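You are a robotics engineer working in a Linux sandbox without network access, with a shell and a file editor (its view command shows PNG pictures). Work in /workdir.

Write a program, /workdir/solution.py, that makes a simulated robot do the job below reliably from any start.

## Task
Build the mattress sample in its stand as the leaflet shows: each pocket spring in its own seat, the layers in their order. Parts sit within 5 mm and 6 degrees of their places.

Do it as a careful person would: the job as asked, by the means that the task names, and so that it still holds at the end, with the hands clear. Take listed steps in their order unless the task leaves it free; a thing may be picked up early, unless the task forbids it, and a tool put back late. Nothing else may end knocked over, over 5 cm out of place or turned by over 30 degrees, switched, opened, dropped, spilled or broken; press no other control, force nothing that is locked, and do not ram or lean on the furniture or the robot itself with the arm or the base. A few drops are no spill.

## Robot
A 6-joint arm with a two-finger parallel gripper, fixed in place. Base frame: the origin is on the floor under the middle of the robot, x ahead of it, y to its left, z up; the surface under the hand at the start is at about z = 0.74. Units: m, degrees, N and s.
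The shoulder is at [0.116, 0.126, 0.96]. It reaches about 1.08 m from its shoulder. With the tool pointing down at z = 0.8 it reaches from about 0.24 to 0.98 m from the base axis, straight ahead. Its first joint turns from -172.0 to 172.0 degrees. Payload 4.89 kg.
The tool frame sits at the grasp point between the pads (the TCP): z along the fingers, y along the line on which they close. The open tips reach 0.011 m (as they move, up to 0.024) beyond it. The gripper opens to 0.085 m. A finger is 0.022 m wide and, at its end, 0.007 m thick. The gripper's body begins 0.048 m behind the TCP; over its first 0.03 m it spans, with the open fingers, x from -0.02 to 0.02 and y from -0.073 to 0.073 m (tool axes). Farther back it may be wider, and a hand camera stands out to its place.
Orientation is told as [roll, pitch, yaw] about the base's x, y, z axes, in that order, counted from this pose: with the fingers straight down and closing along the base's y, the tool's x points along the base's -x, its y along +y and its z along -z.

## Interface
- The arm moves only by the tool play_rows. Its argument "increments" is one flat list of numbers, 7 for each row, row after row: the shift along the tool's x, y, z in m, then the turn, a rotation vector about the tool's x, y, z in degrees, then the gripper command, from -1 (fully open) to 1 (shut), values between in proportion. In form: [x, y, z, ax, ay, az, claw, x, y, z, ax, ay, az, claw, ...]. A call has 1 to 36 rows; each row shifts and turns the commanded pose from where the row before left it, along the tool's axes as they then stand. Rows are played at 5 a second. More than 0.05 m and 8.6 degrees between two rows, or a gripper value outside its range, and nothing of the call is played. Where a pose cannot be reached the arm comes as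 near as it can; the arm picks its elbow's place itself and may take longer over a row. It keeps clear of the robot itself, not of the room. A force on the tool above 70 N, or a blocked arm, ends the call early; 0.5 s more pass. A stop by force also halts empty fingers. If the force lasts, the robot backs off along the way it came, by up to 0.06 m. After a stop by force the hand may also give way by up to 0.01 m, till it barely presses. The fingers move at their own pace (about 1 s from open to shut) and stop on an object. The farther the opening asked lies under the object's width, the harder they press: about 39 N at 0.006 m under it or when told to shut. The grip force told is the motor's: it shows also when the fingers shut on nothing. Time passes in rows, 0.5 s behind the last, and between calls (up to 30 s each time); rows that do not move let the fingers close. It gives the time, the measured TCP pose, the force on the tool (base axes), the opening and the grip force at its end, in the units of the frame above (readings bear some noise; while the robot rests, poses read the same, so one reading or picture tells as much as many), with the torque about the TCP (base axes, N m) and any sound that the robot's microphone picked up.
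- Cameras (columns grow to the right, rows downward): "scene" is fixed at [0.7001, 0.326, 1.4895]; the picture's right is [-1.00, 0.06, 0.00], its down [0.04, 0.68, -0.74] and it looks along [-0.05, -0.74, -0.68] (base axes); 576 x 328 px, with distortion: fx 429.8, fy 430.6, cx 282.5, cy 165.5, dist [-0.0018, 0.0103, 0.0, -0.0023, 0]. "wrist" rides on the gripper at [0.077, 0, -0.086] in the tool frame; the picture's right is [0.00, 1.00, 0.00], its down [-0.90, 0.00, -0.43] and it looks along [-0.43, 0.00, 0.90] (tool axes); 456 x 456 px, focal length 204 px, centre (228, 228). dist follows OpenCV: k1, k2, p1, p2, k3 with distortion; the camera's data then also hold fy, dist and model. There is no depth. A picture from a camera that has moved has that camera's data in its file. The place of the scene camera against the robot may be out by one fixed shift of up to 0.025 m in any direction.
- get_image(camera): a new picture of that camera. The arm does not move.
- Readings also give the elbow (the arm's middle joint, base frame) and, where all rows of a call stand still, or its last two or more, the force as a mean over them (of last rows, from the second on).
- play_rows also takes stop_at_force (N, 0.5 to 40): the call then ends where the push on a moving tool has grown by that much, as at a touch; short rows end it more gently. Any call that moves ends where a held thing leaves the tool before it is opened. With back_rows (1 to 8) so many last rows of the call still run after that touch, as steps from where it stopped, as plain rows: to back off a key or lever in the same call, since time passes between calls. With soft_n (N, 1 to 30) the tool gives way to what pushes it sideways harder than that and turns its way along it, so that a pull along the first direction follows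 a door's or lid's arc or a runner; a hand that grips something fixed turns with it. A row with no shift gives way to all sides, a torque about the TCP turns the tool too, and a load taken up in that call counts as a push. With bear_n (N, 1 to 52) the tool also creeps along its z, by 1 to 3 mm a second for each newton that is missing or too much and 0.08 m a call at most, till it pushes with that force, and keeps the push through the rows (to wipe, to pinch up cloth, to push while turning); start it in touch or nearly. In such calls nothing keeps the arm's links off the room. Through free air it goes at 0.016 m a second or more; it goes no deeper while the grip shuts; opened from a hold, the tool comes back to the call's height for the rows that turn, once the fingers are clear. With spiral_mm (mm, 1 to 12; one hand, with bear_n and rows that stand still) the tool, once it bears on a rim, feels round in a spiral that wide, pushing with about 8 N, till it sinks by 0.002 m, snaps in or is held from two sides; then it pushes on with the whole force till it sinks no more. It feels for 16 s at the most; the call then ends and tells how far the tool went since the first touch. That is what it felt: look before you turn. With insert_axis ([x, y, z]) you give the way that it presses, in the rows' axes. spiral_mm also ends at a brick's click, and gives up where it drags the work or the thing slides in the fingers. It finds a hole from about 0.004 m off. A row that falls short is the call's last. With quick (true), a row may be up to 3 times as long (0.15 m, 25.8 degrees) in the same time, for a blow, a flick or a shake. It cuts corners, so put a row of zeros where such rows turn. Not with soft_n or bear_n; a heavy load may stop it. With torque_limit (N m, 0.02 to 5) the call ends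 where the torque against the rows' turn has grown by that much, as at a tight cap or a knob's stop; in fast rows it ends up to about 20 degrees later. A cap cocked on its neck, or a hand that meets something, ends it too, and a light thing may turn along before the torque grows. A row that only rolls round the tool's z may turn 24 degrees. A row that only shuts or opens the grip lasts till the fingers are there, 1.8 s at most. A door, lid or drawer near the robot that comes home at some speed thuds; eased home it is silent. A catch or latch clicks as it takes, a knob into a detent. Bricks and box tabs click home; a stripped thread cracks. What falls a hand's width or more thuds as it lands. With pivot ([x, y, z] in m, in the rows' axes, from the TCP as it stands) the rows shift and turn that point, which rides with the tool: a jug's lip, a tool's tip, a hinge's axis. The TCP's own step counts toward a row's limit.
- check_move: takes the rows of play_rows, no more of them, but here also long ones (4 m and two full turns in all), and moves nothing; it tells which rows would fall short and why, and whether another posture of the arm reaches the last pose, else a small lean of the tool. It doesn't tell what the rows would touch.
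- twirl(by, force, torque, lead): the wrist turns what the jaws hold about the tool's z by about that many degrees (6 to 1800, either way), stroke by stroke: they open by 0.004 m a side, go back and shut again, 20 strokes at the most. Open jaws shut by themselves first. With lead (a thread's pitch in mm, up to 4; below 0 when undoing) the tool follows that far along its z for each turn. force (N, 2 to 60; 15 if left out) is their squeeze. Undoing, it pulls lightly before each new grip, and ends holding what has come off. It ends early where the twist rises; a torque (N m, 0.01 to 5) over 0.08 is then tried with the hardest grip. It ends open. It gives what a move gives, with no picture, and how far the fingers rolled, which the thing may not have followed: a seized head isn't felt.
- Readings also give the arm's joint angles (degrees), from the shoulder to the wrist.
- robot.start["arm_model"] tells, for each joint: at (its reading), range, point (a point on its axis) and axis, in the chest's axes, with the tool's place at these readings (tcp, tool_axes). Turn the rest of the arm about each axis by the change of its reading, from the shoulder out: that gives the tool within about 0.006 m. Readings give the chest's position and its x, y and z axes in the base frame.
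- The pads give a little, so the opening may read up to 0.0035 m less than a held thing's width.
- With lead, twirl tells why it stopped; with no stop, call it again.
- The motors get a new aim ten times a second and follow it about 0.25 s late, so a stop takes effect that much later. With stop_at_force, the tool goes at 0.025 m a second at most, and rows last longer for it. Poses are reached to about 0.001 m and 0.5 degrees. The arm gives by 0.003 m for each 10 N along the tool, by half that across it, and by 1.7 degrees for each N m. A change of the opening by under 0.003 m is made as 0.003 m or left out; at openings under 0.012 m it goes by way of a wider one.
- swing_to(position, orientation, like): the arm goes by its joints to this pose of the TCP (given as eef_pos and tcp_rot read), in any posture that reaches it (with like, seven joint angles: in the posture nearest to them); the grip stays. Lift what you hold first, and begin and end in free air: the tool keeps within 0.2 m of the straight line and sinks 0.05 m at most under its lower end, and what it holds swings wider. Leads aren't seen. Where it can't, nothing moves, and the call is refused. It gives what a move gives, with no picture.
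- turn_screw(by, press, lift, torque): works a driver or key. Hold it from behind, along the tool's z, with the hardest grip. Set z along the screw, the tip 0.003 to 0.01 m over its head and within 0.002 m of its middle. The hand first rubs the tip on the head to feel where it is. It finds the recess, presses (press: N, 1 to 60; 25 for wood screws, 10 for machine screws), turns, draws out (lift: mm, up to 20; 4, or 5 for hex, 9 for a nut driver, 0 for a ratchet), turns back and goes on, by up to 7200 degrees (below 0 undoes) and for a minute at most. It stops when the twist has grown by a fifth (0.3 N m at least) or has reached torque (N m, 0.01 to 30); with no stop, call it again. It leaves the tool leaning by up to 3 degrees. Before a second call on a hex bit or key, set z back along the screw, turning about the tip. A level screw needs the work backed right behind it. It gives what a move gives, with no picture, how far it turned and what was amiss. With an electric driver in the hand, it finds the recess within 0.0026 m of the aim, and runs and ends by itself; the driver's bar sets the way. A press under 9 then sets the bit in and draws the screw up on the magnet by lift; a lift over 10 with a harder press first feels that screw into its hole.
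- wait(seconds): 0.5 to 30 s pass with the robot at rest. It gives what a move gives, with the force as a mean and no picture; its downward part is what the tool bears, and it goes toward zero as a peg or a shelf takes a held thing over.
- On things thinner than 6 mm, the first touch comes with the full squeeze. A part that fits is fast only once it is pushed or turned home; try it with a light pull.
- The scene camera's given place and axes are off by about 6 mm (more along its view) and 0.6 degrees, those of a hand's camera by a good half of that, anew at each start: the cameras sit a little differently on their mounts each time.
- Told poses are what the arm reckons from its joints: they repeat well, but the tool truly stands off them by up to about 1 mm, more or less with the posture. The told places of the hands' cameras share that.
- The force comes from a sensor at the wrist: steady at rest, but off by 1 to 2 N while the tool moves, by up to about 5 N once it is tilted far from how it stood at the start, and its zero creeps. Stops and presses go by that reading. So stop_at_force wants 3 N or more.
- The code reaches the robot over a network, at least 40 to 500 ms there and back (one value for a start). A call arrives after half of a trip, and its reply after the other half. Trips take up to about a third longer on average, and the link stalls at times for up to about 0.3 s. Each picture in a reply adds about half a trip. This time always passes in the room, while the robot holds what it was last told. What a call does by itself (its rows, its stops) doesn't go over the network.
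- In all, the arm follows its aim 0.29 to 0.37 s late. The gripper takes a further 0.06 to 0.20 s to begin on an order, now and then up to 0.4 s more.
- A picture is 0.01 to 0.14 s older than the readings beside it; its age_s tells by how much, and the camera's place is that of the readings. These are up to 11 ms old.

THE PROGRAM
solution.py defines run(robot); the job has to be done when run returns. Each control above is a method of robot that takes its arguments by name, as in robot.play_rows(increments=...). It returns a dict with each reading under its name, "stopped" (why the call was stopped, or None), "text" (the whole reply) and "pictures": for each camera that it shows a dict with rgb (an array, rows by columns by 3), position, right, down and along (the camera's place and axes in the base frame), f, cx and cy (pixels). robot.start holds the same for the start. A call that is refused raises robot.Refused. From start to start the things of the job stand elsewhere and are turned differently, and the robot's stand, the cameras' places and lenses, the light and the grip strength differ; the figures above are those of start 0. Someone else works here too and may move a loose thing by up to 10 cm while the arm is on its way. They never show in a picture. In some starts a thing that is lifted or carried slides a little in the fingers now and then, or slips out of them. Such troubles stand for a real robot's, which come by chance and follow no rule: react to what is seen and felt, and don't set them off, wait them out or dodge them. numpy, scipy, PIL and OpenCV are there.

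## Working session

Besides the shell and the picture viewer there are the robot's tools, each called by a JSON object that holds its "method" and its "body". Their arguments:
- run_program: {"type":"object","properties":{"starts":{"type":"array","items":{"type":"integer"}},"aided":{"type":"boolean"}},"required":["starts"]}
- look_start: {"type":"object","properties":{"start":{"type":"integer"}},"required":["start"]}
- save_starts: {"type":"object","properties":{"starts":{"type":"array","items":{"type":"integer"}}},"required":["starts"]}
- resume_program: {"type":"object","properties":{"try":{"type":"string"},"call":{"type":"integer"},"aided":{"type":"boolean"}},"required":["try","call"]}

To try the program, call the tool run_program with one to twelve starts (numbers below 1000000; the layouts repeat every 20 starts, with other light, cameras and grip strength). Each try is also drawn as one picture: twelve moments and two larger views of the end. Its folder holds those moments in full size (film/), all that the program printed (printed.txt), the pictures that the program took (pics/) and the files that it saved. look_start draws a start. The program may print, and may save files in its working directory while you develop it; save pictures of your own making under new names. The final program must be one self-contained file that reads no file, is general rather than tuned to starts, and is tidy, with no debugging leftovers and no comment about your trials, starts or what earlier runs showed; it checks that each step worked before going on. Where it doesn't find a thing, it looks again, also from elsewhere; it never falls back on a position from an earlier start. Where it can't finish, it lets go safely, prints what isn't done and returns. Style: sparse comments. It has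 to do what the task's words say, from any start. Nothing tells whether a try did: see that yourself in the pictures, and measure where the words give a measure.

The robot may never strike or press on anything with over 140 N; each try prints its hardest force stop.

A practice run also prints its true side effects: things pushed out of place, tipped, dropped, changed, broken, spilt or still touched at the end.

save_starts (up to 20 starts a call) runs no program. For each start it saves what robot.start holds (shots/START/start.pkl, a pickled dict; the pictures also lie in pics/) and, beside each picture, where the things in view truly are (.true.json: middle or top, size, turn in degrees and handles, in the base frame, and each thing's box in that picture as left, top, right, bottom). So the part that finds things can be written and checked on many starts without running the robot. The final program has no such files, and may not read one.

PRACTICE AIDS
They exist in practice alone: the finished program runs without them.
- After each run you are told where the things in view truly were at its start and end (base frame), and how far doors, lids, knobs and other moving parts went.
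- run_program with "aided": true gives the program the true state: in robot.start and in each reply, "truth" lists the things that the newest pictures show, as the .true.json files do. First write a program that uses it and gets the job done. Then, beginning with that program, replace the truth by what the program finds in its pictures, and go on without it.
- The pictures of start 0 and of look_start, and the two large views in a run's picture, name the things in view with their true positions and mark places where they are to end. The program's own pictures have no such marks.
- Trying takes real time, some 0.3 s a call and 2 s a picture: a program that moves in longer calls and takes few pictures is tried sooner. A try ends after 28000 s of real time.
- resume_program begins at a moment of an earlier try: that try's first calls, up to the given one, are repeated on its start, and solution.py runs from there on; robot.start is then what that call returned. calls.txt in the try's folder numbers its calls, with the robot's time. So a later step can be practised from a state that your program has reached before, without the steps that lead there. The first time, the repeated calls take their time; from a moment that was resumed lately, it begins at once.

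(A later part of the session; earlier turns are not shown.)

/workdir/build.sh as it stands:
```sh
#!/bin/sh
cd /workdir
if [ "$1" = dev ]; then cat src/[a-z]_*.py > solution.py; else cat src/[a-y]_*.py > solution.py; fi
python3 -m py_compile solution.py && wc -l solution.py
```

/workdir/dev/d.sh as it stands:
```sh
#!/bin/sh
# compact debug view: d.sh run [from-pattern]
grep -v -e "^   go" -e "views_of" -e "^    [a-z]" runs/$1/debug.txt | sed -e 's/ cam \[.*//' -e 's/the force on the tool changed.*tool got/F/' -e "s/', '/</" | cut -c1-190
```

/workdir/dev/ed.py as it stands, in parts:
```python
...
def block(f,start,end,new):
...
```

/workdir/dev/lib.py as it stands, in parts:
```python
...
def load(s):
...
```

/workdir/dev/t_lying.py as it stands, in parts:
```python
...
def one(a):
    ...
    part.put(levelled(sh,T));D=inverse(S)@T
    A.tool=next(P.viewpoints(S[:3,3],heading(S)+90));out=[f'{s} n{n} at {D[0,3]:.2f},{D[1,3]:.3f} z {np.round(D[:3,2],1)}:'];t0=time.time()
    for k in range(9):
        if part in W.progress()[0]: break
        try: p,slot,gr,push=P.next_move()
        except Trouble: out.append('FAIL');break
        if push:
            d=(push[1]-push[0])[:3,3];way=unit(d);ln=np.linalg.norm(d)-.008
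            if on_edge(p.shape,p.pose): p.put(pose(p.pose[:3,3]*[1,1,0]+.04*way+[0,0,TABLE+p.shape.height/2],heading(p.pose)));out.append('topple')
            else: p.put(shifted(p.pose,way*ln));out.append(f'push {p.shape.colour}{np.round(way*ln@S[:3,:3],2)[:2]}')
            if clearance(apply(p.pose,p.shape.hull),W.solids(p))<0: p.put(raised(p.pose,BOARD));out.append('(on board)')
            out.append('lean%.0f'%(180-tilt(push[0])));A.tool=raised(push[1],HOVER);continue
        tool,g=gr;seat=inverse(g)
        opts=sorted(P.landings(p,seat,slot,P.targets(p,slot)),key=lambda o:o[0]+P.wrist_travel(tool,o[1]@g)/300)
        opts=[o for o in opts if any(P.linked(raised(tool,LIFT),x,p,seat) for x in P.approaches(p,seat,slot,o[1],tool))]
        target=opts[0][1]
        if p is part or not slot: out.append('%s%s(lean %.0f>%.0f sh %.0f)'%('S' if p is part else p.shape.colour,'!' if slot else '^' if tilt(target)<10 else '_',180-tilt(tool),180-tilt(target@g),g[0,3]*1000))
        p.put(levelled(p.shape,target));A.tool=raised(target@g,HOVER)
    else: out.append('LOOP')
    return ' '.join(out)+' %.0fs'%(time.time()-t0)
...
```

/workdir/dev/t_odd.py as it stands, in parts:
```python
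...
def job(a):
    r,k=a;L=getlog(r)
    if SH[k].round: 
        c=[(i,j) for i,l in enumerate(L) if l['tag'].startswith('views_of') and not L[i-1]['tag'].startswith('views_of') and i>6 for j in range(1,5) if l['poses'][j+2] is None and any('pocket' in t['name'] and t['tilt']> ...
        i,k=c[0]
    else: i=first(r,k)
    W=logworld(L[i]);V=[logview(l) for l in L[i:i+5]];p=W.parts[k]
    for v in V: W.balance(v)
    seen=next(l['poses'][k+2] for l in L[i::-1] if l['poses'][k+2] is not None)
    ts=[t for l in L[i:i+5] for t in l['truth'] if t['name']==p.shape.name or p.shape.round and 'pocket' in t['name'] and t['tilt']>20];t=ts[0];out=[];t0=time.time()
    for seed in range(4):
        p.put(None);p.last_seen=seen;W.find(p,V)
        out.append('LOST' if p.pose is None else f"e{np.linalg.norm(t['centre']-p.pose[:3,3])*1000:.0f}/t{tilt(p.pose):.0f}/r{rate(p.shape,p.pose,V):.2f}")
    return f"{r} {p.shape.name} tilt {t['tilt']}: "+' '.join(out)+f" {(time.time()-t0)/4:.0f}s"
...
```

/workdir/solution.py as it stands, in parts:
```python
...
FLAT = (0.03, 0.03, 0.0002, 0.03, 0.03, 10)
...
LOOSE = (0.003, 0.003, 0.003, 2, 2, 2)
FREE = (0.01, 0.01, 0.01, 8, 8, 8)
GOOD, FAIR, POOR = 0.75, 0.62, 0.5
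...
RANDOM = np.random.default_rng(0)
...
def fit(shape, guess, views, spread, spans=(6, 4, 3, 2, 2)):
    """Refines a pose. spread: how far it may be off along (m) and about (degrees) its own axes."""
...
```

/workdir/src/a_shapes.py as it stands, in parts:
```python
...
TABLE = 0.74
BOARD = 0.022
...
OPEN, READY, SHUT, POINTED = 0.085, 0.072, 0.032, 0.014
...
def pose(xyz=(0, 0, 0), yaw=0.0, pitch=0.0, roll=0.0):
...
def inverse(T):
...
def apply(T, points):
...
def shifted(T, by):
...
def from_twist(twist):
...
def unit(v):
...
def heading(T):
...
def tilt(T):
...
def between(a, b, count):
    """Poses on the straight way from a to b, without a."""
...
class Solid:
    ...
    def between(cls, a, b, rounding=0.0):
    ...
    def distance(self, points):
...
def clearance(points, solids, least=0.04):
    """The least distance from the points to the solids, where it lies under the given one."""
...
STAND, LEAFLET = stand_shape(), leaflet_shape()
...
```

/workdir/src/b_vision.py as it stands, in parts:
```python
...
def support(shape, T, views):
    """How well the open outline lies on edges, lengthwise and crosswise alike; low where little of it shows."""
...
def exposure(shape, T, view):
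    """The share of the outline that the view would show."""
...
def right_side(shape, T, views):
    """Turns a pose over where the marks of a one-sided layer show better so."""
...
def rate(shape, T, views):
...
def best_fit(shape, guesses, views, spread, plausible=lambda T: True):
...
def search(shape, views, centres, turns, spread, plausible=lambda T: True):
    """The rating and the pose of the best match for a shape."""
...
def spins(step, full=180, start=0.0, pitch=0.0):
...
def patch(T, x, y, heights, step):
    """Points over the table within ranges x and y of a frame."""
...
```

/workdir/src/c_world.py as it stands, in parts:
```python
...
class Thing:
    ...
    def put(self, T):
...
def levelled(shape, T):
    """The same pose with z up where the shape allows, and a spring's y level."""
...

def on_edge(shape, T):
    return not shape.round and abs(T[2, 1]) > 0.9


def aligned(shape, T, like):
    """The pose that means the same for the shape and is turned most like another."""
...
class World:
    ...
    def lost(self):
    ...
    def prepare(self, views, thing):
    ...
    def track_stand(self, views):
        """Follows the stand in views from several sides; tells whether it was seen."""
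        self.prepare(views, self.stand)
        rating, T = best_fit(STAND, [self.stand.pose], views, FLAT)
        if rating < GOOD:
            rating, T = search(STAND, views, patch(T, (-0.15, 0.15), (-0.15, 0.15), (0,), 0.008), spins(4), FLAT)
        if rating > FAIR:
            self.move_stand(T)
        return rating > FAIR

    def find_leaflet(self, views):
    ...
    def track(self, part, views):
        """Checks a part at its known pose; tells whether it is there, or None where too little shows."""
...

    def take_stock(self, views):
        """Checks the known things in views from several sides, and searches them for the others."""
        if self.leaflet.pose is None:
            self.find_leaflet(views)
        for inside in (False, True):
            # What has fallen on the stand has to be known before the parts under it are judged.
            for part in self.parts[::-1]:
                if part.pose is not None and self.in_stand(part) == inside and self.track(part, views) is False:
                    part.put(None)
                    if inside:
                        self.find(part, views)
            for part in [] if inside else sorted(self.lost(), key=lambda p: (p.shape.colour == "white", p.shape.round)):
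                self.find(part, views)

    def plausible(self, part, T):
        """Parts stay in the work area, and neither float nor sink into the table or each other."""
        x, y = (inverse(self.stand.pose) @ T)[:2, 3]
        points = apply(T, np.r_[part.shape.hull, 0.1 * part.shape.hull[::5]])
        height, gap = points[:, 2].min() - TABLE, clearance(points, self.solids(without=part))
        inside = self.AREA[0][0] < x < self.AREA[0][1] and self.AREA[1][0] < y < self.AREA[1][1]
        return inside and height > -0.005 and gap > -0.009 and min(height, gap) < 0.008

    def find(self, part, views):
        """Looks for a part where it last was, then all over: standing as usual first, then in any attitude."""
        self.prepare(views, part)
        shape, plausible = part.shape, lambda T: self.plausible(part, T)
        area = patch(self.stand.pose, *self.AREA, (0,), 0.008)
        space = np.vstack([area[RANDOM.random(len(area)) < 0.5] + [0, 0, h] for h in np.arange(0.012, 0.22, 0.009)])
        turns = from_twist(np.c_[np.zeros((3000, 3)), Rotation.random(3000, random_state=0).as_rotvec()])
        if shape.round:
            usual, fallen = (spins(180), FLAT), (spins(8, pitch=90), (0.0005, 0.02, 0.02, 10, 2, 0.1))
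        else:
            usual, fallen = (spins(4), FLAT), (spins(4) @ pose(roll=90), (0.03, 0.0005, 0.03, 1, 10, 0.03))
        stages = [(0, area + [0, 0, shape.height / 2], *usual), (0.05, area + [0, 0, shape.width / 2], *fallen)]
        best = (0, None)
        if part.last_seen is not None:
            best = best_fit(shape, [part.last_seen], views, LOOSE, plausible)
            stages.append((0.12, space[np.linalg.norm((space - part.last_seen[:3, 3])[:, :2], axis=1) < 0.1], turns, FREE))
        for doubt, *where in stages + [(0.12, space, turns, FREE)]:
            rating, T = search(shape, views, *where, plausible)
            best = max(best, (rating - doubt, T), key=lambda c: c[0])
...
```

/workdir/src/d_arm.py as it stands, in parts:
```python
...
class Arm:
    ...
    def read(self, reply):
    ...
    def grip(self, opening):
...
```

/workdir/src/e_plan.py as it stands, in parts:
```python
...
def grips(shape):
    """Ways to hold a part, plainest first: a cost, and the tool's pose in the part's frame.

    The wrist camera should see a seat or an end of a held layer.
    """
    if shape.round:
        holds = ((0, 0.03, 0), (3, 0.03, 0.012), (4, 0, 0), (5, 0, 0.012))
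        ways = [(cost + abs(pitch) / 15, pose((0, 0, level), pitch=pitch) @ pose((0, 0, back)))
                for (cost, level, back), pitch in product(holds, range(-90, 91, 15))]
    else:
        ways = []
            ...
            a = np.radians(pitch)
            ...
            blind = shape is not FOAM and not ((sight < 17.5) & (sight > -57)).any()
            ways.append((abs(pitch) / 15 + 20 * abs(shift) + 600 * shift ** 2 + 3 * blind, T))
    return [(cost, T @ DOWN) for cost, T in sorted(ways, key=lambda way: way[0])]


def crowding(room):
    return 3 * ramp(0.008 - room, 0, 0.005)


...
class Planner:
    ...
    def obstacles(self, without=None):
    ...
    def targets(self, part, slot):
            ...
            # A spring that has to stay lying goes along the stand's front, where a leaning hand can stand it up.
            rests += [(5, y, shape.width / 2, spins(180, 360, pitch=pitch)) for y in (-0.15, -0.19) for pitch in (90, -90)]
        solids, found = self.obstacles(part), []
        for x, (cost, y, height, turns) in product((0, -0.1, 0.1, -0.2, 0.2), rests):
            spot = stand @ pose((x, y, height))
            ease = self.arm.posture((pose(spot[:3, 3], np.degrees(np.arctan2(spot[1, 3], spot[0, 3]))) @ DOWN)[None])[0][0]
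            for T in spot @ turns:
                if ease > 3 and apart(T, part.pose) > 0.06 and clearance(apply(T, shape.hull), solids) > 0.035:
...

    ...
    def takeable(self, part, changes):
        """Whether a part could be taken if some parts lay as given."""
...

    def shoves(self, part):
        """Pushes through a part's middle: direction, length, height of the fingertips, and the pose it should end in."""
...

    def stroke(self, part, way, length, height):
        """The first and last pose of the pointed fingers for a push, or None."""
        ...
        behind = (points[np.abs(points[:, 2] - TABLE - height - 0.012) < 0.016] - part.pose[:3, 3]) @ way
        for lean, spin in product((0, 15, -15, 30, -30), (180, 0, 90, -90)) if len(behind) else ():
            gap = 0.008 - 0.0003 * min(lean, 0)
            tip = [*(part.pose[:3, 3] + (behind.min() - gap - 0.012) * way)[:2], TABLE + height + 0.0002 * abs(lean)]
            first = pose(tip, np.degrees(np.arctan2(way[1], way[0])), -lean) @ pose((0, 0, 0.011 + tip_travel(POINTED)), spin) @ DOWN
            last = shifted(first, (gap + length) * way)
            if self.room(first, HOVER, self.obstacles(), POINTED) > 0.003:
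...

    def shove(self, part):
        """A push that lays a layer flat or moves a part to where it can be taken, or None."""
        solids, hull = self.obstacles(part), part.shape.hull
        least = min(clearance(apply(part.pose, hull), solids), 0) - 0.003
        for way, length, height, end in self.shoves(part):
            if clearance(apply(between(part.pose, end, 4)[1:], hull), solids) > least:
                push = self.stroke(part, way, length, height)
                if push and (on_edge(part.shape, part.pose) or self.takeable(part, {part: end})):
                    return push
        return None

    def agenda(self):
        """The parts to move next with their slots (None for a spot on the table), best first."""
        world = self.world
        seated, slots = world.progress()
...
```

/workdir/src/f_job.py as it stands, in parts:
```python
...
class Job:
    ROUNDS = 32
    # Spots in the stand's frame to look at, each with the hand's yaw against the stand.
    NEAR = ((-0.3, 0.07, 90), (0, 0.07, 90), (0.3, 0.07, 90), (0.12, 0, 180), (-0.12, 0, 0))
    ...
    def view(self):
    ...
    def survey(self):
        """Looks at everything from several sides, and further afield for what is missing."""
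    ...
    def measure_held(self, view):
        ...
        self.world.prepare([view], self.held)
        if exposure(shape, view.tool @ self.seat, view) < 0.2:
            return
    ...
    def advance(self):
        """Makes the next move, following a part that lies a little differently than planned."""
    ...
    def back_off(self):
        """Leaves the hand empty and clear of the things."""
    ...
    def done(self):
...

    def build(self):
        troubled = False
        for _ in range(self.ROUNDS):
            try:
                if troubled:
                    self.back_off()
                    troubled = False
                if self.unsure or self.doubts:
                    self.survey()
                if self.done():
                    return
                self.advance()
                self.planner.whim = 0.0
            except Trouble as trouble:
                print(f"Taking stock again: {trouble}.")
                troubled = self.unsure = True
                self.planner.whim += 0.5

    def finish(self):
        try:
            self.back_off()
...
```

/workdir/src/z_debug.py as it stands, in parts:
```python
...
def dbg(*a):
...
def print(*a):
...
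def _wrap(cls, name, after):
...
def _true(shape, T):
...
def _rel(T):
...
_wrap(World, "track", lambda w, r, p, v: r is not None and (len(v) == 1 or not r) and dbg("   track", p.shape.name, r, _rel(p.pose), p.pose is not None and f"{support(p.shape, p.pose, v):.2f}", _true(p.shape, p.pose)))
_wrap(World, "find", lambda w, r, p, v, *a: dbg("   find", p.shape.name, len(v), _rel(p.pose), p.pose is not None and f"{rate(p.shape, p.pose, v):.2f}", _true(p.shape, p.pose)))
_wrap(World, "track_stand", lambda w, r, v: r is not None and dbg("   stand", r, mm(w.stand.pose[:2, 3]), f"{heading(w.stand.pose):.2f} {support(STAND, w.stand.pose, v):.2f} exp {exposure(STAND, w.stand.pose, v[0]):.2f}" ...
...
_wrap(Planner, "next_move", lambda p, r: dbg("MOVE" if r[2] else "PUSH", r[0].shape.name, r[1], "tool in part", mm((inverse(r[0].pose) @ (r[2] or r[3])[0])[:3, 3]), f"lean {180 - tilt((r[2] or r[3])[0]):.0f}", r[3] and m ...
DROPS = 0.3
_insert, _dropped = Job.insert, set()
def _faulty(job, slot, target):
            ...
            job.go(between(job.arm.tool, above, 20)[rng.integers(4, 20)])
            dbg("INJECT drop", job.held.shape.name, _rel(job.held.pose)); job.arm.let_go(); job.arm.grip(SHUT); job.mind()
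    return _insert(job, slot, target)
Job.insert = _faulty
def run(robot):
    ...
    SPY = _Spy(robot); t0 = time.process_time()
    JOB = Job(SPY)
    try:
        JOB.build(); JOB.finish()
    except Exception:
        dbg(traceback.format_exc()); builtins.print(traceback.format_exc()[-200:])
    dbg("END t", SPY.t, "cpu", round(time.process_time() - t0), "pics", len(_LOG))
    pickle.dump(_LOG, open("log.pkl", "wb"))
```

View /workdir/pics/w.png

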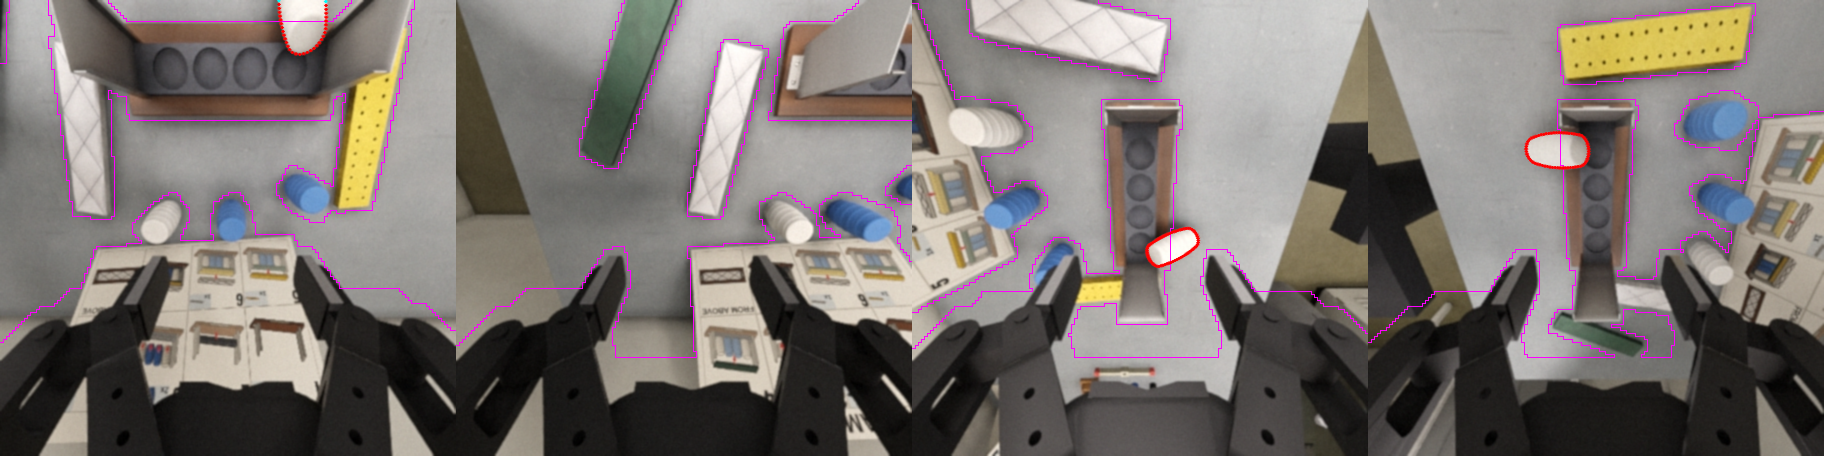

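```bash
cd /workdir && python3 - <<'E'
from dev.ed import *
block(C,"    def take_stock(self, views):",None,'''    def take_stock(self, views):
        """Checks the known things in views from several sides, and searches them for the others."""
        if self.leaflet.pose is None:
            self.find_leaflet(views)
        inside = list(filter(self.in_stand, self.parts[::-1]))
        for part in self.parts:
            if part not in inside and part.pose is not None and self.track(part, views) is False:
                part.put(None)
        for part in sorted(self.lost(), key=lambda p: (p.shape.colour == "white", p.shape.round)):
            part.put(self.find(part, views, POOR))
        for part in inside:
            if self.track(part, views) is False:
                # A missing part may lie on this one and hide it.
                T = self.find(part, views, FAIR if self.lost() else POOR)
                part.put(part.pose if T is None and self.lost() else T)

    def bearers(self, part):
        return [s for s in self.solids(without=part) if s not in self.leaflet.solids]

    def plausible(self, part, T):
        """Parts stay in the work area, and neither float nor sink into the table or each other."""
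        (left, right), (front, back) = self.AREA
        x, y = (inverse(self.stand.pose) @ T)[:2, 3]
        points = apply(T, np.r_[part.shape.hull, 0.1 * part.shape.hull[::5]])
        height = points[:, 2].min() - TABLE
        return (left < x < right and front < y < back and height > -0.005 and clearance(points, self.solids(without=part)) > -0.009
                and min(height, clearance(points, self.bearers(part))) < 0.008)

    def find(self, part, views, least):
        """Looks for a part where it last was, then all over: standing as usual first, then in any attitude."""
        self.prepare(views, part)
        shape, plausible = part.shape, lambda T: self.plausible(part, T)
        area = patch(self.stand.pose, *self.AREA, (0,), 0.008)
        space = np.vstack([area[RANDOM.random(len(area)) < 0.5] + [0, 0, h] for h in np.arange(0.012, 0.24, 0.009)])
        space = space[np.min([space[:, 2] - TABLE] + [s.distance(space) for s in self.bearers(part)], axis=0) < 0.06]
        turns = from_twist(np.c_[np.zeros((3000, 3)), Rotation.random(3000, random_state=0).as_rotvec()])
        if shape.round:
            usual, fallen = (spins(180), FLAT), (spins(8, pitch=90), (0.0005, 0.02, 0.02, 10, 2, 0.1))
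        else:
            usual, fallen = (spins(4), FLAT), (spins(4) @ pose(roll=90), (0.03, 0.0005, 0.03, 1, 10, 0.03))
        stages = [(0, area + [0, 0, shape.height / 2], *usual), (0.05, area + [0, 0, shape.width / 2], *fallen)]
        best = (0, None)
        if part.last_seen is not None:
            best = best_fit(shape, [part.last_seen], views, LOOSE, plausible)
            rolls = shifted(part.last_seen, -part.last_seen[:3, 3]) @ from_twist(RANDOM.normal(size=(300, 6)) * (0, 0, 0, 2, 0.1, 0.1))
            near = space[np.linalg.norm((space - part.last_seen[:3, 3])[:, :2], axis=1) < 0.12]
            stages.append((0.12, near, turns if shape.round else rolls, FREE))
        for doubt, *where in stages + [(0.12, space, turns, FREE)]:
            rating, T = search(shape, views, *where, plausible)
            best = max(best, (rating - doubt, T), key=lambda c: c[0])
            if best[0] > SURE - doubt:
                break
        return levelled(shape, right_side(shape, best[1], views)) if best[0] > least else None
''')
sub(C,'''        rating, T = best_fit(STAND, [self.stand.pose], views, FLAT)
        if rating < GOOD:
            rating, T = search(STAND, views, patch(T, (-0.15, 0.15), (-0.15, 0.15), (0,), 0.008), spins(4), FLAT)
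''','''        T = fit(STAND, self.stand.pose, views, FLAT)
        rating = support(STAND, T, views)
        if rating < GOOD:
            found = search(STAND, views, patch(T, (-0.15, 0.15), (-0.15, 0.15), (0,), 0.008), spins(4), FLAT)
            rating, T = max((rating - 0.05, T), found, key=lambda c: c[0])
''')
sub(C,'''def on_edge(shape, T):
    return not shape.round and abs(T[2, 1]) > 0.9


''','')
sub(Z,'''_wrap(World, "find", lambda w, r, p, v, *a: dbg("   find", p.shape.name, len(v), _rel(p.pose), p.pose is not None and f"{rate(p.shape, p.pose, v):.2f}", _true(p.shape, p.pose)))''',
'''_wrap(World, "find", lambda w, r, p, v, *a: dbg("   find", p.shape.name, len(v), _rel(r), r is not None and f"{rate(p.shape, r, v):.2f}", _true(p.shape, r)))''')
# pinch
sub(E,'''            ways.append((abs(pitch) / 15 + 20 * abs(shift) + 600 * shift ** 2 + 3 * blind, T))
''','''            ways.append((abs(pitch) / 15 + 20 * abs(shift) + 600 * shift ** 2 + 3 * blind, T))
        # A layer that stands on its edge is pinched by its faces.
        ways += [(4 + 20 * abs(shift), pose(roll=90) @ pose((shift, 0, 0.025), yaw)) for shift, yaw in product((0, -0.04, 0.04), (0, 180))]
''')
sub(E,'''for y in (-0.15, -0.19) for pitch in (90, -90)]
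''','''for y in (-0.15, -0.19) for pitch in (90, -90)]
        elif abs(part.pose[2, 1]) > 0.5:
            # A pinched layer is set down aslant, and falls flat.
            low = shape.width / 2 * np.sin(np.radians(50)) + shape.height / 2 * np.cos(np.radians(50))
            rests += [(1, y, low, spins(180, 360) @ pose(roll=roll)) for y in (-0.19, -0.16, 0.16) for roll in (50, -50)]
''')
block(E,"    def shoves(self, part):","    def stroke(",'')
block(E,"    def shove(self, part):","    def agenda(self):",'''    def shove(self, part):
        """A push through a part's middle after which it can be taken, or None."""
        T, hull, solids = part.pose, part.shape.hull, self.obstacles(part)
        least = min(clearance(apply(T, hull), solids), 0) - 0.003
        ways = [unit(s * axis * [1, 1, 0]) for axis in T[:3, :3].T if abs(axis[2]) < 0.7 for s in (-1, 1)]
        for length, way in product((0.04, 0.07, 0.1, 0.13), ways):
            end = shifted(T, length * way)
            if clearance(apply(between(T, end, 4), hull), solids) > least:
                push = self.stroke(part, way, length, 0.004) or self.stroke(part, way, length, BOARD + 0.005)
                if push and self.takeable(part, {part: end}):
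                    return push
        return None

''')
sub(E,'''        for lean, spin in product((0, 15, -15, 30, -30), (180, 0, 90, -90)) if len(behind) else ():
            gap = 0.008 - 0.0003 * min(lean, 0)
            tip = [*(part.pose[:3, 3] + (behind.min() - gap - 0.012) * way)[:2], TABLE + height + 0.0002 * abs(lean)]
''','''        for lean, spin in product((0, 15, 30), (180, 0, 90, -90)) if len(behind) else ():
            tip = [*(part.pose[:3, 3] + (behind.min() - 0.02) * way)[:2], TABLE + height + 0.0002 * lean]
''')
sub(E,"last = shifted(first, (gap + length) * way)","last = shifted(first, (length + 0.008) * way)")
sub(F,"        arm.grip(SHUT)\n","        arm.grip(shape.height - 0.004 if pinched(shape, grip) else SHUT)\n")
sub(F,"if exposure(shape, view.tool @ self.seat, view) < 0.2:","if pinched(shape, self.seat) or exposure(shape, view.tool @ self.seat, view) < 0.2:")
sub(E,"def crowding(room):",'''def pinched(shape, grip):
    return not shape.round and abs(grip[1, 1]) < 0.5


def crowding(room):''')
E
sed -i 's/W.find(p,V)/p.put(W.find(p,V,POOR))/' dev/t_odd.py
python3 - <<'E'
import re
s=open('/workdir/dev/t_lying.py').read()
i=s.index("            if on_edge");j=s.index("            out.append('lean")
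s=s[:i]+"            p.put(shifted(p.pose,way*ln));out.append(f'push {p.shape.colour}{np.round(way*ln@S[:3,:3],2)[:2]}')\n"+s[j:]
s=s.replace("        p.put(levelled(p.shape,target));A.tool","        p.put(levelled(p.shape,target) if p.shape.round or tilt(target)<10 else pose([*(target[:3,3]-.02*unit(target[:3,2]*[-1,-1,0]))[:2],TABLE+p.shape.height/2],heading(target)));A.tool")
open('/workdir/dev/t_lying.py','w').write(s)
E
OMP_NUM_THREADS=1 python3 -m dev.t_odd;  OMP_NUM_THREADS=1 timeout 400 python3 -m dev.t_lying L 0 1
```

```text
022_start9 latex layer tilt 90: e3/t89/r0.75 e3/t89/r0.75 e3/t89/r0.75 e3/t89/r0.75 5s
020_start5 base foam tilt 137: e1/t138/r0.78 e1/t138/r0.78 e1/t138/r0.78 e1/t138/r0.78 5s
021_start16 felt pad tilt 30: e2/t30/r0.93 e2/t30/r0.93 e2/t30/r0.93 e2/t30/r0.93 3s
021_start5 base foam tilt 0: e1/t0/r0.89 e1/t0/r0.89 e1/t0/r0.89 e1/t0/r0.89 3s
022_start4 latex layer tilt 174: e1/t6/r0.89 e1/t6/r0.89 e1/t6/r0.89 e1/t6/r0.89 3s
020_start16 latex layer tilt 90: e2/t90/r0.91 e2/t90/r0.91 e2/t90/r0.91 e2/t90/r0.91 3s
022_start3 blue spring tilt 122: e3/t57/r0.96 e3/t57/r0.96 e3/t57/r0.96 e3/t57/r0.96 2s
022_start11 white spring tilt 128: e2/t53/r0.96 e2/t53/r0.96 e2/t53/r0.96 e2/t53/r0.96 4s
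022_start9 white spring tilt 105: e2/t75/r0.97 e4/t78/r0.92 e5/t79/r0.87 e4/t79/r0.88 1s
0 n7 at -0.03,0.092 z [0. 1. 0.]: FAIL 4s
2 n7 at -0.02,-0.131 z [-0.2  1.   0. ]: S_(lean 0>40 sh 0) S!(lean 0>0 sh -25) 4s
4 n6 at -0.03,0.111 z [0. 0. 1.]: S!(lean 0>0 sh -25) 0s
6 n5 at -0.01,0.108 z [-0.1 -1.   0. ]: S_(lean 0>40 sh 0) S!(lean 15>15 sh 0) 33s
8 n6 at -0.02,-0.091 z [0. 0. 1.]: push yellow[-0.1  0. ] lean0 S^(lean 0>0 sh -60) S!(lean 0>0 sh -25) 11s
10 n7 at -0.02,0.131 z [-0. -1.  0.]: S_(lean 0>40 sh 0) S!(lean 0>0 sh -25) 39s
12 n6 at -0.03,0.106 z [0. 0. 1.]: S!(lean 0>0 sh -25) 0s
14 n0 at 0.02,-0.098 z [ 0.1 -1.   0. ]: S_(lean 0>40 sh 0) S!(lean 0>0 sh 0) 1s
16 n6 at -0.01,0.095 z [ 0.2 -1.   0. ]: S_(lean 0>40 sh -40) S!(lean 0>0 sh -25) 6s
18 n7 at 0.03,0.108 z [0. 0. 1.]: S!(lean 0>0 sh -25) 0s
1 n5 at 0.01,0.129 z [-0. -1.  0.]: S_(lean 0>40 sh 0) S!(lean 30>30 sh 0) 10s
3 n6 at 0.02,-0.099 z [ 0.1 -1.   0. ]: S_(lean 0>40 sh 40) S!(lean 0>0 sh -25) 3s
5 n5 at 0.01,0.103 z [0. 0. 1.]: S!(lean 0>0 sh -25) 1s
7 n0 at 0.03,-0.111 z [-0. -1.  0.]: S_(lean 0>40 sh 0) S!(lean 15>15 sh 0) 1s
9 n6 at -0.01,0.102 z [0. 0. 1.]: S!(lean 0>0 sh -25) 0s
11 n5 at 0.01,-0.115 z [-0.  1.  0.]: S_(lean 0>40 sh 0) S^(lean 45>45 sh 0) S^(lean 45>45 sh 0) S!(lean 30>30 sh 0) 35s
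13 n5 at 0.01,-0.097 z [ 0.1 -1.   0. ]: S_(lean 0>40 sh 40) S!(lean 0>0 sh -25) 6s
15 n6 at 0.02,0.094 z [0. 0. 1.]: FAIL 6s
17 n0 at -0.01,-0.125 z [-0.1 -1.   0. ]: S_(lean 0>40 sh 40) S^(lean 45>45 sh 20) S!(lean 30>30 sh -12) 5s
19 n5 at -0.02,0.105 z [0. 0. 1.]: S!(lean 0>0 sh -25) 0s
```

```bash
cd /workdir && python3 - <<'E'
from dev.ed import *
sub(Z,"    JOB = Job(SPY)\n","""    JOB = Job(SPY)
    if RESUME:
        L = pickle.load(open(f"/workdir/runs/{RESUME[0]}/log.pkl", "rb")); JOB.mount, JOB.located = L[RESUME[1]]["mount"], True
        for k, t in enumerate((JOB.world.stand, JOB.world.leaflet, *JOB.world.parts)):
            for l in L[:RESUME[1] + 1]: t.put(l["poses"][k])
        JOB.arm.asked = READY
""")
sub(Z,"DROPS = 0.3","DROPS = 0.0\nRESUME = ('022_start9', 80)")
E
./build.sh dev; sed -n '318,326p' runs/022_start9/calls.txt | cut -c1-120
```

```text
1638 solution.py
318 737.4 s play_rows
319 739.5 s play_rows
320 740.9 s wait
321 743.5 s play_rows
322 743.9 s check_move
323 750.1 s play_rows
324 750.4 s get_image
325 751.0 s check_move
326 755.5 s play_rows
```

{"method": "resume_program", "body": {"try": "022_start9", "call": 323, "aided": true}}

```text
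start 9: the program ran to its end; ended at 953 s after 90 calls; force stops 0; side effects: none; picture: runs/023_start9/film.png
truly, at the start (base frame, m): base foam middle [0.4, -0.654, 0.752], turned -84.0 degrees; pocket spring middle [0.064, -0.811, 0.79], turned 102.0 degrees; pocket spring middle [0.196, -0.684, 0.79], turned -18.0 degrees; pocket spring middle [0.07, -0.695, 0.79], turned 15.0 degrees; pocket spring middle [-0.02, -0.744, 0.79], turned -18.0 degrees; felt pad middle [-0.23, -0.475, 0.748], turned 92.0 degrees; latex layer middle [0.306, -0.587, 0.752], turned -90.0 degrees; quilted top middle [-0.134, -0.594, 0.753], turned -89.0 degrees; sample stand middle [0.1, -0.57, 0.831], turned 180.0 degrees
truly, at the end (base frame, m): base foam middle [0.1, -0.57, 0.774], turned 180.0 degrees; pocket spring middle [0.183, -0.569, 0.83], turned 132.0 degrees; pocket spring middle [0.126, -0.569, 0.83], turned -46.0 degrees; pocket spring middle [0.075, -0.569, 0.83], turned 15.0 degrees; pocket spring middle [0.018, -0.568, 0.83], turned 29.0 degrees; felt pad middle [0.1, -0.57, 0.888], turned 0.0 degrees; latex layer middle [0.1, -0.57, 0.908], turned -180.0 degrees; quilted top middle [0.1, -0.569, 0.933], turned 0.0 degrees; sample stand middle [0.1, -0.57, 0.831], turned 180.0 degrees
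The sample is built.
```

```bash
cd /workdir && dev/d.sh 023_start9 | grep -v "track\|stays" | cut -c1-150 | head -32
```

```text
   stand True [99.9, -570.6] 179.88 0.85 exp 0.59
   find latex layer 5 [0.1, 1.5, 181.9] yaw 0.6 tilt 89.4 0.71 err [0.1, 1.1, -2.8] tilt 90
SURVEY mount [-1.1, -2.0, -1.7] stand [99.9, -570.6] leaflet [-27.7, 300.0, 0.1] yaw -2.4 tilt 0.0 
MOVE latex layer None tool in part [0.0, 25.0, 0.0] lean 1 
 pic 5 call 18 t 791.0 ['look<hover'] z 1.021 w 0.072 f 0.1
   feel [0.9, -0.6, 0.5] [0.18, 0.07, -0.08] [0.7, -0.4, -0.1]
 pic 6 call 21 t 797.5 ['pick<transfer'] z 0.951 w 0.072 f 0.0
   fingers 0.98
 pic 7 call 26 t 809.1 ['set_aside<transfer'] z 0.828 w 0.0209 f 1.2
   held [-0.8, 0.0, 24.6] [3.1, 125.9, -126.0] at [-200.8, -159.8, 69.3] yaw 179.7 tilt 50.0 err [1.9, 2.2, 1.6] tilt 50
   stop 28 stopped in row 8: F [0.2999, -0.4271, 0.7882] [1.3, -0.6, -0.9] 0.0209 1.2 
   feel [0.1, -0.9, -1.6] [-0.32, 0.07, 0.18] [1.3, -0.6, -0.9]
 pic 8 call 31 t 820.0 ['look<transfer'] z 0.863 w 0.072 f 0.0
   stand True [99.9, -570.6] 179.92 0.87 exp 0.59
   find latex layer 5 [-202.5, -138.3, 12.1] yaw -179.7 tilt 0.1 0.95 err [-0.5, 0.5, -0.7] tilt 0
SURVEY mount [-1.1, -2.0, -1.7] stand [99.9, -570.6] leaflet [-27.5, 300.1, 0.2] yaw -2.5 tilt 0.0 
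MOVE latex layer (3, 0) tool in part [25.0, 0.0, 12.9] lean 0 
 pic 14 call 49 t 864.3 ['look<hover'] z 0.839 w 0.072 f 0.1
   feel [0.0, -0.9, -0.3] [0.1, -0.11, 0.26] [0.7, -0.5, 0.3]
 pic 15 call 52 t 870.5 ['pick<transfer'] z 0.765 w 0.072 f 0.1
   fingers 0.67
 pic 16 call 57 t 881.5 ['look<insert'] z 0.971 w 0.0353 f 8.1
   fingers 0.98
   held [-25.2, 1.0, 17.3] [-0.2, 0.5, 0.1] at [-0.2, -128.5, 213.9] yaw 0.6 tilt 0.6 err [-0.3, 1.1, -2.7] tilt 0
   feel [0.3, 0.2, -0.3] [-0.12, -0.18, 0.05] [0.8, -0.4, -0.3]
 pic 17 call 62 t 889.1 ['look<insert'] z 0.959 w 0.0353 f 7.4
   fingers 0.98
   held [-25.6, 1.0, 17.6] [-0.2, 0.8, 0.1] at [0.2, 0.3, 202.8] yaw 0.0 tilt 0.2 err [0.3, 0.9, -3.9] tilt 1
   feel [0.4, -0.2, -0.6] [-0.11, 0.34, -0.02] [1.2, -0.8, 1.4]
 pic 18 call 67 t 900.5 ['look<transfer'] z 0.995 w 0.0727 f 0.3
MOVE quilted top (4, 0) tool in part [0.0, 0.0, 14.2] lean 30 
 pic 19 call 70 t 910.6 ['look<hover'] z 0.842 w 0.0727 f 0.1
```

```bash
cd /workdir && python3 - <<'E'
from dev.ed import *
sub(F,"shape.height - 0.004 if pinched","max(shape.height - 0.009, 0.012) if pinched")
sub(Z,"RESUME = ('022_start9', 80)","RESUME = None")
block(F,"    def build(self):","    def finish(self):",'''    def build(self):
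        troubles = 0
        for _ in range(self.ROUNDS):
            try:
                if troubles:
                    self.back_off()
                if self.unsure or self.doubts:
                    self.survey()
                if self.done():
                    return
                self.planner.whim = 0.5 * troubles
                self.advance()
                troubles = 0
            except Trouble as trouble:
                print(f"Taking stock again: {trouble}.")
                self.unsure, troubles = True, troubles + 1
                if troubles == self.PATIENCE:
                    return

''')
sub(F,"    ROUNDS = 32\n","    ROUNDS, PATIENCE = 40, 8\n")
E
./build.sh dev; cat runs/022_start11/printed.txt | cut -c1-200; ls runs/022_start11 runs/022_start11/pics | head -20
```

```text
1639 solution.py
Taking stock again: the base foam slipped out of the fingers.
Taking stock again: the white spring slipped out of the fingers.
Taking stock again: the white spring is not where it was seen.
Taking stock again: the felt pad slipped out of the fingers.
Taking stock again: the felt pad slipped out of the fingers.
The sample is built.
runs/022_start11:
calls.txt
debug.txt
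film
film.png
log.pkl
pics
printed.txt
solution.py

runs/022_start11/pics:
000_scene.json
000_scene.png
000_wrist.json
000_wrist.png
002_scene.json
002_scene.png
005_wrist.json
005_wrist.png
009_wrist.json
```

{"method": "run_program", "body": {"starts": [20,21,22,23,24,25,26,27,28,29], "aided": true}}

```text
start 20: the program ran to its end; ended at 434 s after 216 calls; force stops 0; side effects: none; picture: runs/024_start20/film.png
truly, at the start (base frame, m): base foam middle [0.899, -0.203, 0.752], turned 139.0 degrees; pocket spring middle [0.695, -0.525, 0.79], turned -47.0 degrees; pocket spring middle [0.739, -0.42, 0.79], turned 4.0 degrees; pocket spring middle [0.66, -0.606, 0.79], turned 107.0 degrees; pocket spring middle [0.57, -0.556, 0.79], turned 158.0 degrees; felt pad middle [0.306, -0.693, 0.748], turned 74.0 degrees; latex layer middle [0.786, -0.238, 0.752], turned -42.0 degrees; quilted top middle [0.432, -0.573, 0.753], turned -44.0 degrees; sample stand middle [0.58, -0.367, 0.831], turned -135.0 degrees
truly, at the end (base frame, m): base foam middle [0.581, -0.368, 0.774], turned 45.0 degrees; pocket spring middle [0.601, -0.348, 0.83], turned 4.0 degrees; pocket spring middle [0.563, -0.387, 0.83], turned 107.0 degrees; pocket spring middle [0.522, -0.427, 0.83], turned 129.0 degrees; felt pad middle [0.58, -0.367, 0.888], turned 45.0 degrees; latex layer middle [0.581, -0.367, 0.908], turned -135.0 degrees; quilted top middle [0.581, -0.367, 0.933], turned 45.0 degrees; sample stand middle [0.58, -0.367, 0.831], turned -135.0 degrees; leaflet middle [0.834, -0.644, 0.873], turned -134.0 degrees
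Taking stock again: the white spring is not where it was seen.
The sample is built.

start 21: the program ran to its end; ended at 644 s after 309 calls; force stops 0; side effects: none; picture: runs/024_start21/film.png
truly, at the start (base frame, m): base foam middle [0.551, 0.531, 0.752], turned 46.0 degrees; pocket spring middle [0.71, 0.224, 0.79], turned 116.0 degrees; pocket spring middle [0.797, 0.24, 0.79], turned 85.0 degrees; pocket spring middle [0.762, 0.13, 0.79], turned 92.0 degrees; pocket spring middle [0.705, 0.051, 0.79], turned 176.0 degrees; felt pad middle [0.659, -0.246, 0.748], turned -134.0 degrees; latex layer middle [0.583, 0.372, 0.752], turned 0.0 degrees; quilted top middle [0.61, -0.066, 0.753], turned 5.0 degrees; sample stand middle [0.57, 0.15, 0.831], turned -90.0 degrees
truly, at the end (base frame, m): base foam middle [0.57, 0.151, 0.774], turned 90.0 degrees; pocket spring middle [0.569, 0.122, 0.83], turned 92.0 degrees; pocket spring middle [0.57, 0.178, 0.83], turned 91.0 degrees; pocket spring middle [0.569, 0.068, 0.83], turned 176.0 degrees; felt pad middle [0.57, 0.149, 0.888], turned -90.0 degrees; latex layer middle [0.571, 0.15, 0.908], turned -90.0 degrees; quilted top middle [0.569, 0.15, 0.933], turned 90.0 degrees; sample stand middle [0.57, 0.15, 0.831], turned -90.0 degrees
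Taking stock again: the blue spring slipped out of the fingers.
The blue spring stopped off its place; lifting it again.
Taking stock again: the quilted top slipped out of the fingers.
The sample is built.

start 22: the program ran to its end; ended at 373 s after 195 calls; force stops 0; side effects: none; picture: runs/024_start22/film.png
truly, at the start (base frame, m): base foam middle [0.778, -0.239, 0.752], turned -49.0 degrees; pocket spring middle [0.639, -0.5, 0.79], turned 91.0 degrees; pocket spring middle [0.72, -0.459, 0.79], turned -167.0 degrees; pocket spring middle [0.57, -0.659, 0.79], turned -118.0 degrees; pocket spring middle [0.672, -0.603, 0.79], turned -73.0 degrees; felt pad middle [0.235, -0.652, 0.748], turned -59.0 degrees; latex layer middle [0.74, -0.35, 0.752], turned -41.0 degrees; quilted top middle [0.349, -0.603, 0.753], turned -47.0 degrees
truly, at the end (base frame, m): base foam middle [0.509, -0.439, 0.774], turned -135.0 degrees; pocket spring middle [0.567, -0.381, 0.83], turned 90.0 degrees; pocket spring middle [0.528, -0.419, 0.83], turned -168.0 degrees; pocket spring middle [0.49, -0.457, 0.83], turned -119.0 degrees; felt pad middle [0.51, -0.438, 0.888], turned 45.0 degrees; latex layer middle [0.51, -0.439, 0.908], turned -135.0 degrees; quilted top middle [0.51, -0.438, 0.933], turned 45.0 degrees; sample stand middle [0.509, -0.438, 0.831], turned -135.0 degrees
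The sample is built.

start 23: the program ran to its end; ended at 445 s after 215 calls; force stops 0; side effects: none; picture: runs/024_start23/film.png
truly, at the start (base frame, m): base foam middle [0.77, -0.167, 0.752], turned 95.0 degrees; pocket spring middle [0.638, -0.398, 0.79], turned -40.0 degrees; pocket spring middle [0.741, -0.461, 0.79], turned -170.0 degrees; pocket spring middle [0.549, -0.635, 0.79], turned -129.0 degrees; pocket spring middle [0.556, -0.527, 0.79], turned 78.0 degrees; felt pad middle [0.211, -0.654, 0.748], turned 97.0 degrees; latex layer middle [0.625, -0.242, 0.752], turned -46.0 degrees; quilted top middle [0.361, -0.573, 0.753], turned -44.0 degrees
truly, at the end (base frame, m): base foam middle [0.474, -0.405, 0.774], turned 45.0 degrees; pocket spring middle [0.531, -0.347, 0.83], turned -56.0 degrees; pocket spring middle [0.455, -0.422, 0.83], turned 174.0 degrees; pocket spring middle [0.493, -0.385, 0.83], turned 47.0 degrees; pocket spring middle [0.414, -0.463, 0.83], turned 62.0 degrees; felt pad middle [0.474, -0.403, 0.888], turned 45.0 degrees; latex layer middle [0.474, -0.403, 0.908], turned -135.0 degrees; quilted top middle [0.474, -0.404, 0.933], turned 45.0 degrees; sample stand middle [0.474, -0.403, 0.831], turned -135.0 degrees
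Taking stock again: the blue spring is not where it was seen.
The sample is built.

start 24: the program ran to its end; ended at 443 s after 216 calls; force stops 0; side effects: none; picture: runs/024_start24/film.png
truly, at the start (base frame, m): base foam middle [0.627, 0.483, 0.752], turned -151.0 degrees; pocket spring middle [0.715, 0.126, 0.79], turned -9.0 degrees; pocket spring middle [0.731, 0.219, 0.79], turned 7.0 degrees; pocket spring middle [0.772, 0.019, 0.79], turned -81.0 degrees; pocket spring middle [0.69, 0.043, 0.79], turned -35.0 degrees; felt pad middle [0.672, -0.23, 0.748], turned 163.0 degrees; latex layer middle [0.621, 0.31, 0.752], turned 0.0 degrees; quilted top middle [0.663, -0.104, 0.753], turned -1.0 degrees; sample stand middle [0.57, 0.1, 0.831], turned -90.0 degrees
truly, at the end (base frame, m): base foam middle [0.571, 0.099, 0.774], turned -90.0 degrees; pocket spring middle [0.571, 0.181, 0.83], turned -13.0 degrees; pocket spring middle [0.57, 0.127, 0.83], turned 7.0 degrees; pocket spring middle [0.57, 0.073, 0.83], turned -110.0 degrees; pocket spring middle [0.571, 0.017, 0.83], turned -49.0 degrees; felt pad middle [0.571, 0.099, 0.888], turned -90.0 degrees; latex layer middle [0.57, 0.099, 0.908], turned -90.0 degrees; quilted top middle [0.571, 0.1, 0.933], turned 90.0 degrees; sample stand middle [0.57, 0.1, 0.831], turned -90.0 degrees
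Taking stock again: the hand met something on its way down to the base foam.
The sample is built.

start 25: the program ran to its end; ended at 532 s after 256 calls; force stops 0; side effects: none; picture: runs/024_start25/film.png
truly, at the start (base frame, m): base foam middle [0.458, -0.756, 0.752], turned -37.0 degrees; pocket spring middle [0.181, -0.686, 0.79], turned -108.0 degrees; pocket spring middle [-0.008, -0.796, 0.79], turned -121.0 degrees; pocket spring middle [-0.045, -0.698, 0.79], turned 18.0 degrees; pocket spring middle [0.178, -0.772, 0.79], turned -12.0 degrees; felt pad middle [-0.247, -0.618, 0.748], turned 91.0 degrees; latex layer middle [0.261, -0.659, 0.752], turned -89.0 degrees; quilted top middle [-0.161, -0.627, 0.753], turned -86.0 degrees; leaflet middle [-0.023, -0.963, 0.873], turned -180.0 degrees; sample stand middle [0.05, -0.57, 0.831], turned 180.0 degrees
truly, at the end (base frame, m): base foam middle [0.05, -0.571, 0.774], turned 0.0 degrees; pocket spring middle [0.132, -0.572, 0.83], turned -138.0 degrees; pocket spring middle [0.024, -0.571, 0.83], turned -121.0 degrees; pocket spring middle [0.077, -0.572, 0.83], turned 18.0 degrees; pocket spring middle [-0.031, -0.571, 0.83], turned -43.0 degrees; felt pad middle [0.051, -0.57, 0.888], turned 180.0 degrees; latex layer middle [0.05, -0.569, 0.908], turned 180.0 degrees; quilted top middle [0.051, -0.57, 0.933], turned 0.0 degrees; sample stand middle [0.05, -0.57, 0.831], turned 180.0 degrees
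The blue spring stopped off its place; lifting it again.
The blue spring stopped off its place; lifting it again.
The blue spring stopped off its place; lifting it again.
The sample is built.

start 26: the program ran to its end; ended at 393 s after 196 calls; force stops 0; side effects: none; picture: runs/024_start26/film.png
truly, at the start (base frame, m): base foam middle [0.77, -0.114, 0.752], turned -47.0 degrees; pocket spring middle [0.698, -0.432, 0.79], turned 169.0 degrees; pocket spring middle [0.777, -0.368, 0.79], turned -142.0 degrees; pocket spring middle [0.76, -0.484, 0.79], turned -130.0 degrees; pocket spring middle [0.605, -0.549, 0.79], turned 43.0 degrees; felt pad middle [0.4, -0.677, 0.748], turned -25.0 degrees; latex layer middle [0.818, -0.277, 0.752], turned -46.0 degrees; quilted top middle [0.459, -0.551, 0.753], turned 139.0 degrees
truly, at the end (base frame, m): base foam middle [0.58, -0.369, 0.774], turned -135.0 degrees; pocket spring middle [0.638, -0.311, 0.83], turned -146.0 degrees; pocket spring middle [0.599, -0.349, 0.83], turned -142.0 degrees; pocket spring middle [0.561, -0.387, 0.83], turned -130.0 degrees; felt pad middle [0.58, -0.368, 0.888], turned 45.0 degrees; latex layer middle [0.58, -0.368, 0.908], turned -135.0 degrees; quilted top middle [0.579, -0.368, 0.933], turned -135.0 degrees; sample stand middle [0.58, -0.368, 0.831], turned -135.0 degrees
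The sample is built.

start 27: the program ran to its end; ended at 446 s after 212 calls; force stops 0; side effects: none; picture: runs/024_start27/film.png
truly, at the start (base frame, m): base foam middle [0.714, -0.241, 0.752], turned -60.0 degrees; pocket spring middle [0.624, -0.604, 0.79], turned 155.0 degrees; pocket spring middle [0.491, -0.631, 0.79], turned -12.0 degrees; pocket spring middle [0.776, -0.449, 0.79], turned -96.0 degrees; pocket spring middle [0.581, -0.715, 0.79], turned 15.0 degrees; felt pad middle [0.328, -0.767, 0.748], turned -35.0 degrees; latex layer middle [0.579, -0.281, 0.752], turned -41.0 degrees; quilted top middle [0.43, -0.723, 0.753], turned -47.0 degrees; sample stand middle [0.474, -0.474, 0.831], turned -135.0 degrees
truly, at the end (base frame, m): base foam middle [0.474, -0.475, 0.774], turned -135.0 degrees; pocket spring middle [0.532, -0.418, 0.83], turned 170.0 degrees; pocket spring middle [0.493, -0.455, 0.83], turned 132.0 degrees; pocket spring middle [0.454, -0.493, 0.83], turned -112.0 degrees; pocket spring middle [0.414, -0.532, 0.83], turned 0.0 degrees; felt pad middle [0.474, -0.474, 0.888], turned 45.0 degrees; latex layer middle [0.474, -0.474, 0.908], turned -135.0 degrees; quilted top middle [0.474, -0.473, 0.933], turned 45.0 degrees; sample stand middle [0.474, -0.474, 0.831], turned -135.0 degrees
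Taking stock again: the blue spring is not where it was seen.
The sample is built.

start 28: the program ran to its end; ended at 382 s after 195 calls; force stops 0; side effects: none; picture: runs/024_start28/film.png
truly, at the start (base frame, m): base foam middle [0.865, -0.179, 0.752], turned 9.0 degrees; pocket spring middle [0.556, -0.557, 0.79], turned -46.0 degrees; pocket spring middle [0.715, -0.407, 0.79], turned 77.0 degrees; pocket spring middle [0.772, -0.473, 0.79], turned -27.0 degrees; pocket spring middle [0.668, -0.494, 0.79], turned 114.0 degrees; felt pad middle [0.239, -0.638, 0.748], turned 3.0 degrees; latex layer middle [0.755, -0.322, 0.752], turned -47.0 degrees; quilted top middle [0.423, -0.581, 0.753], turned -51.0 degrees
truly, at the end (base frame, m): base foam middle [0.545, -0.404, 0.774], turned 45.0 degrees; pocket spring middle [0.487, -0.462, 0.83], turned -46.0 degrees; pocket spring middle [0.564, -0.383, 0.83], turned 77.0 degrees; pocket spring middle [0.526, -0.421, 0.83], turned -28.0 degrees; pocket spring middle [0.604, -0.346, 0.83], turned 129.0 degrees; felt pad middle [0.545, -0.403, 0.888], turned 45.0 degrees; latex layer middle [0.545, -0.403, 0.908], turned -135.0 degrees; quilted top middle [0.545, -0.403, 0.933], turned 45.0 degrees; sample stand middle [0.545, -0.403, 0.831], turned -135.0 degrees
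The sample is built.

start 29: the program ran to its end; ended at 428 s after 221 calls; force stops 0; side effects: none; picture: runs/024_start29/film.png
truly, at the start (base frame, m): base foam middle [0.401, -0.654, 0.752], turned -84.0 degrees; pocket spring middle [0.064, -0.811, 0.79], turned 102.0 degrees; pocket spring middle [0.196, -0.684, 0.79], turned -18.0 degrees; pocket spring middle [0.07, -0.695, 0.79], turned 15.0 degrees; pocket spring middle [-0.019, -0.744, 0.79], turned -18.0 degrees; felt pad middle [-0.23, -0.475, 0.748], turned 93.0 degrees; latex layer middle [0.306, -0.587, 0.752], turned -90.0 degrees; quilted top middle [-0.134, -0.594, 0.753], turned -89.0 degrees; sample stand middle [0.1, -0.57, 0.831], turned 180.0 degrees
truly, at the end (base frame, m): base foam middle [0.1, -0.571, 0.774], turned -180.0 degrees; pocket spring middle [0.018, -0.571, 0.83], turned 87.0 degrees; pocket spring middle [0.129, -0.571, 0.83], turned -17.0 degrees; pocket spring middle [0.073, -0.571, 0.83], turned 15.0 degrees; felt pad middle [0.099, -0.569, 0.888], turned 0.0 degrees; latex layer middle [0.099, -0.571, 0.908], turned -180.0 degrees; quilted top middle [0.1, -0.57, 0.933], turned 0.0 degrees; sample stand middle [0.1, -0.57, 0.831], turned -180.0 degrees
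The sample is built.
```

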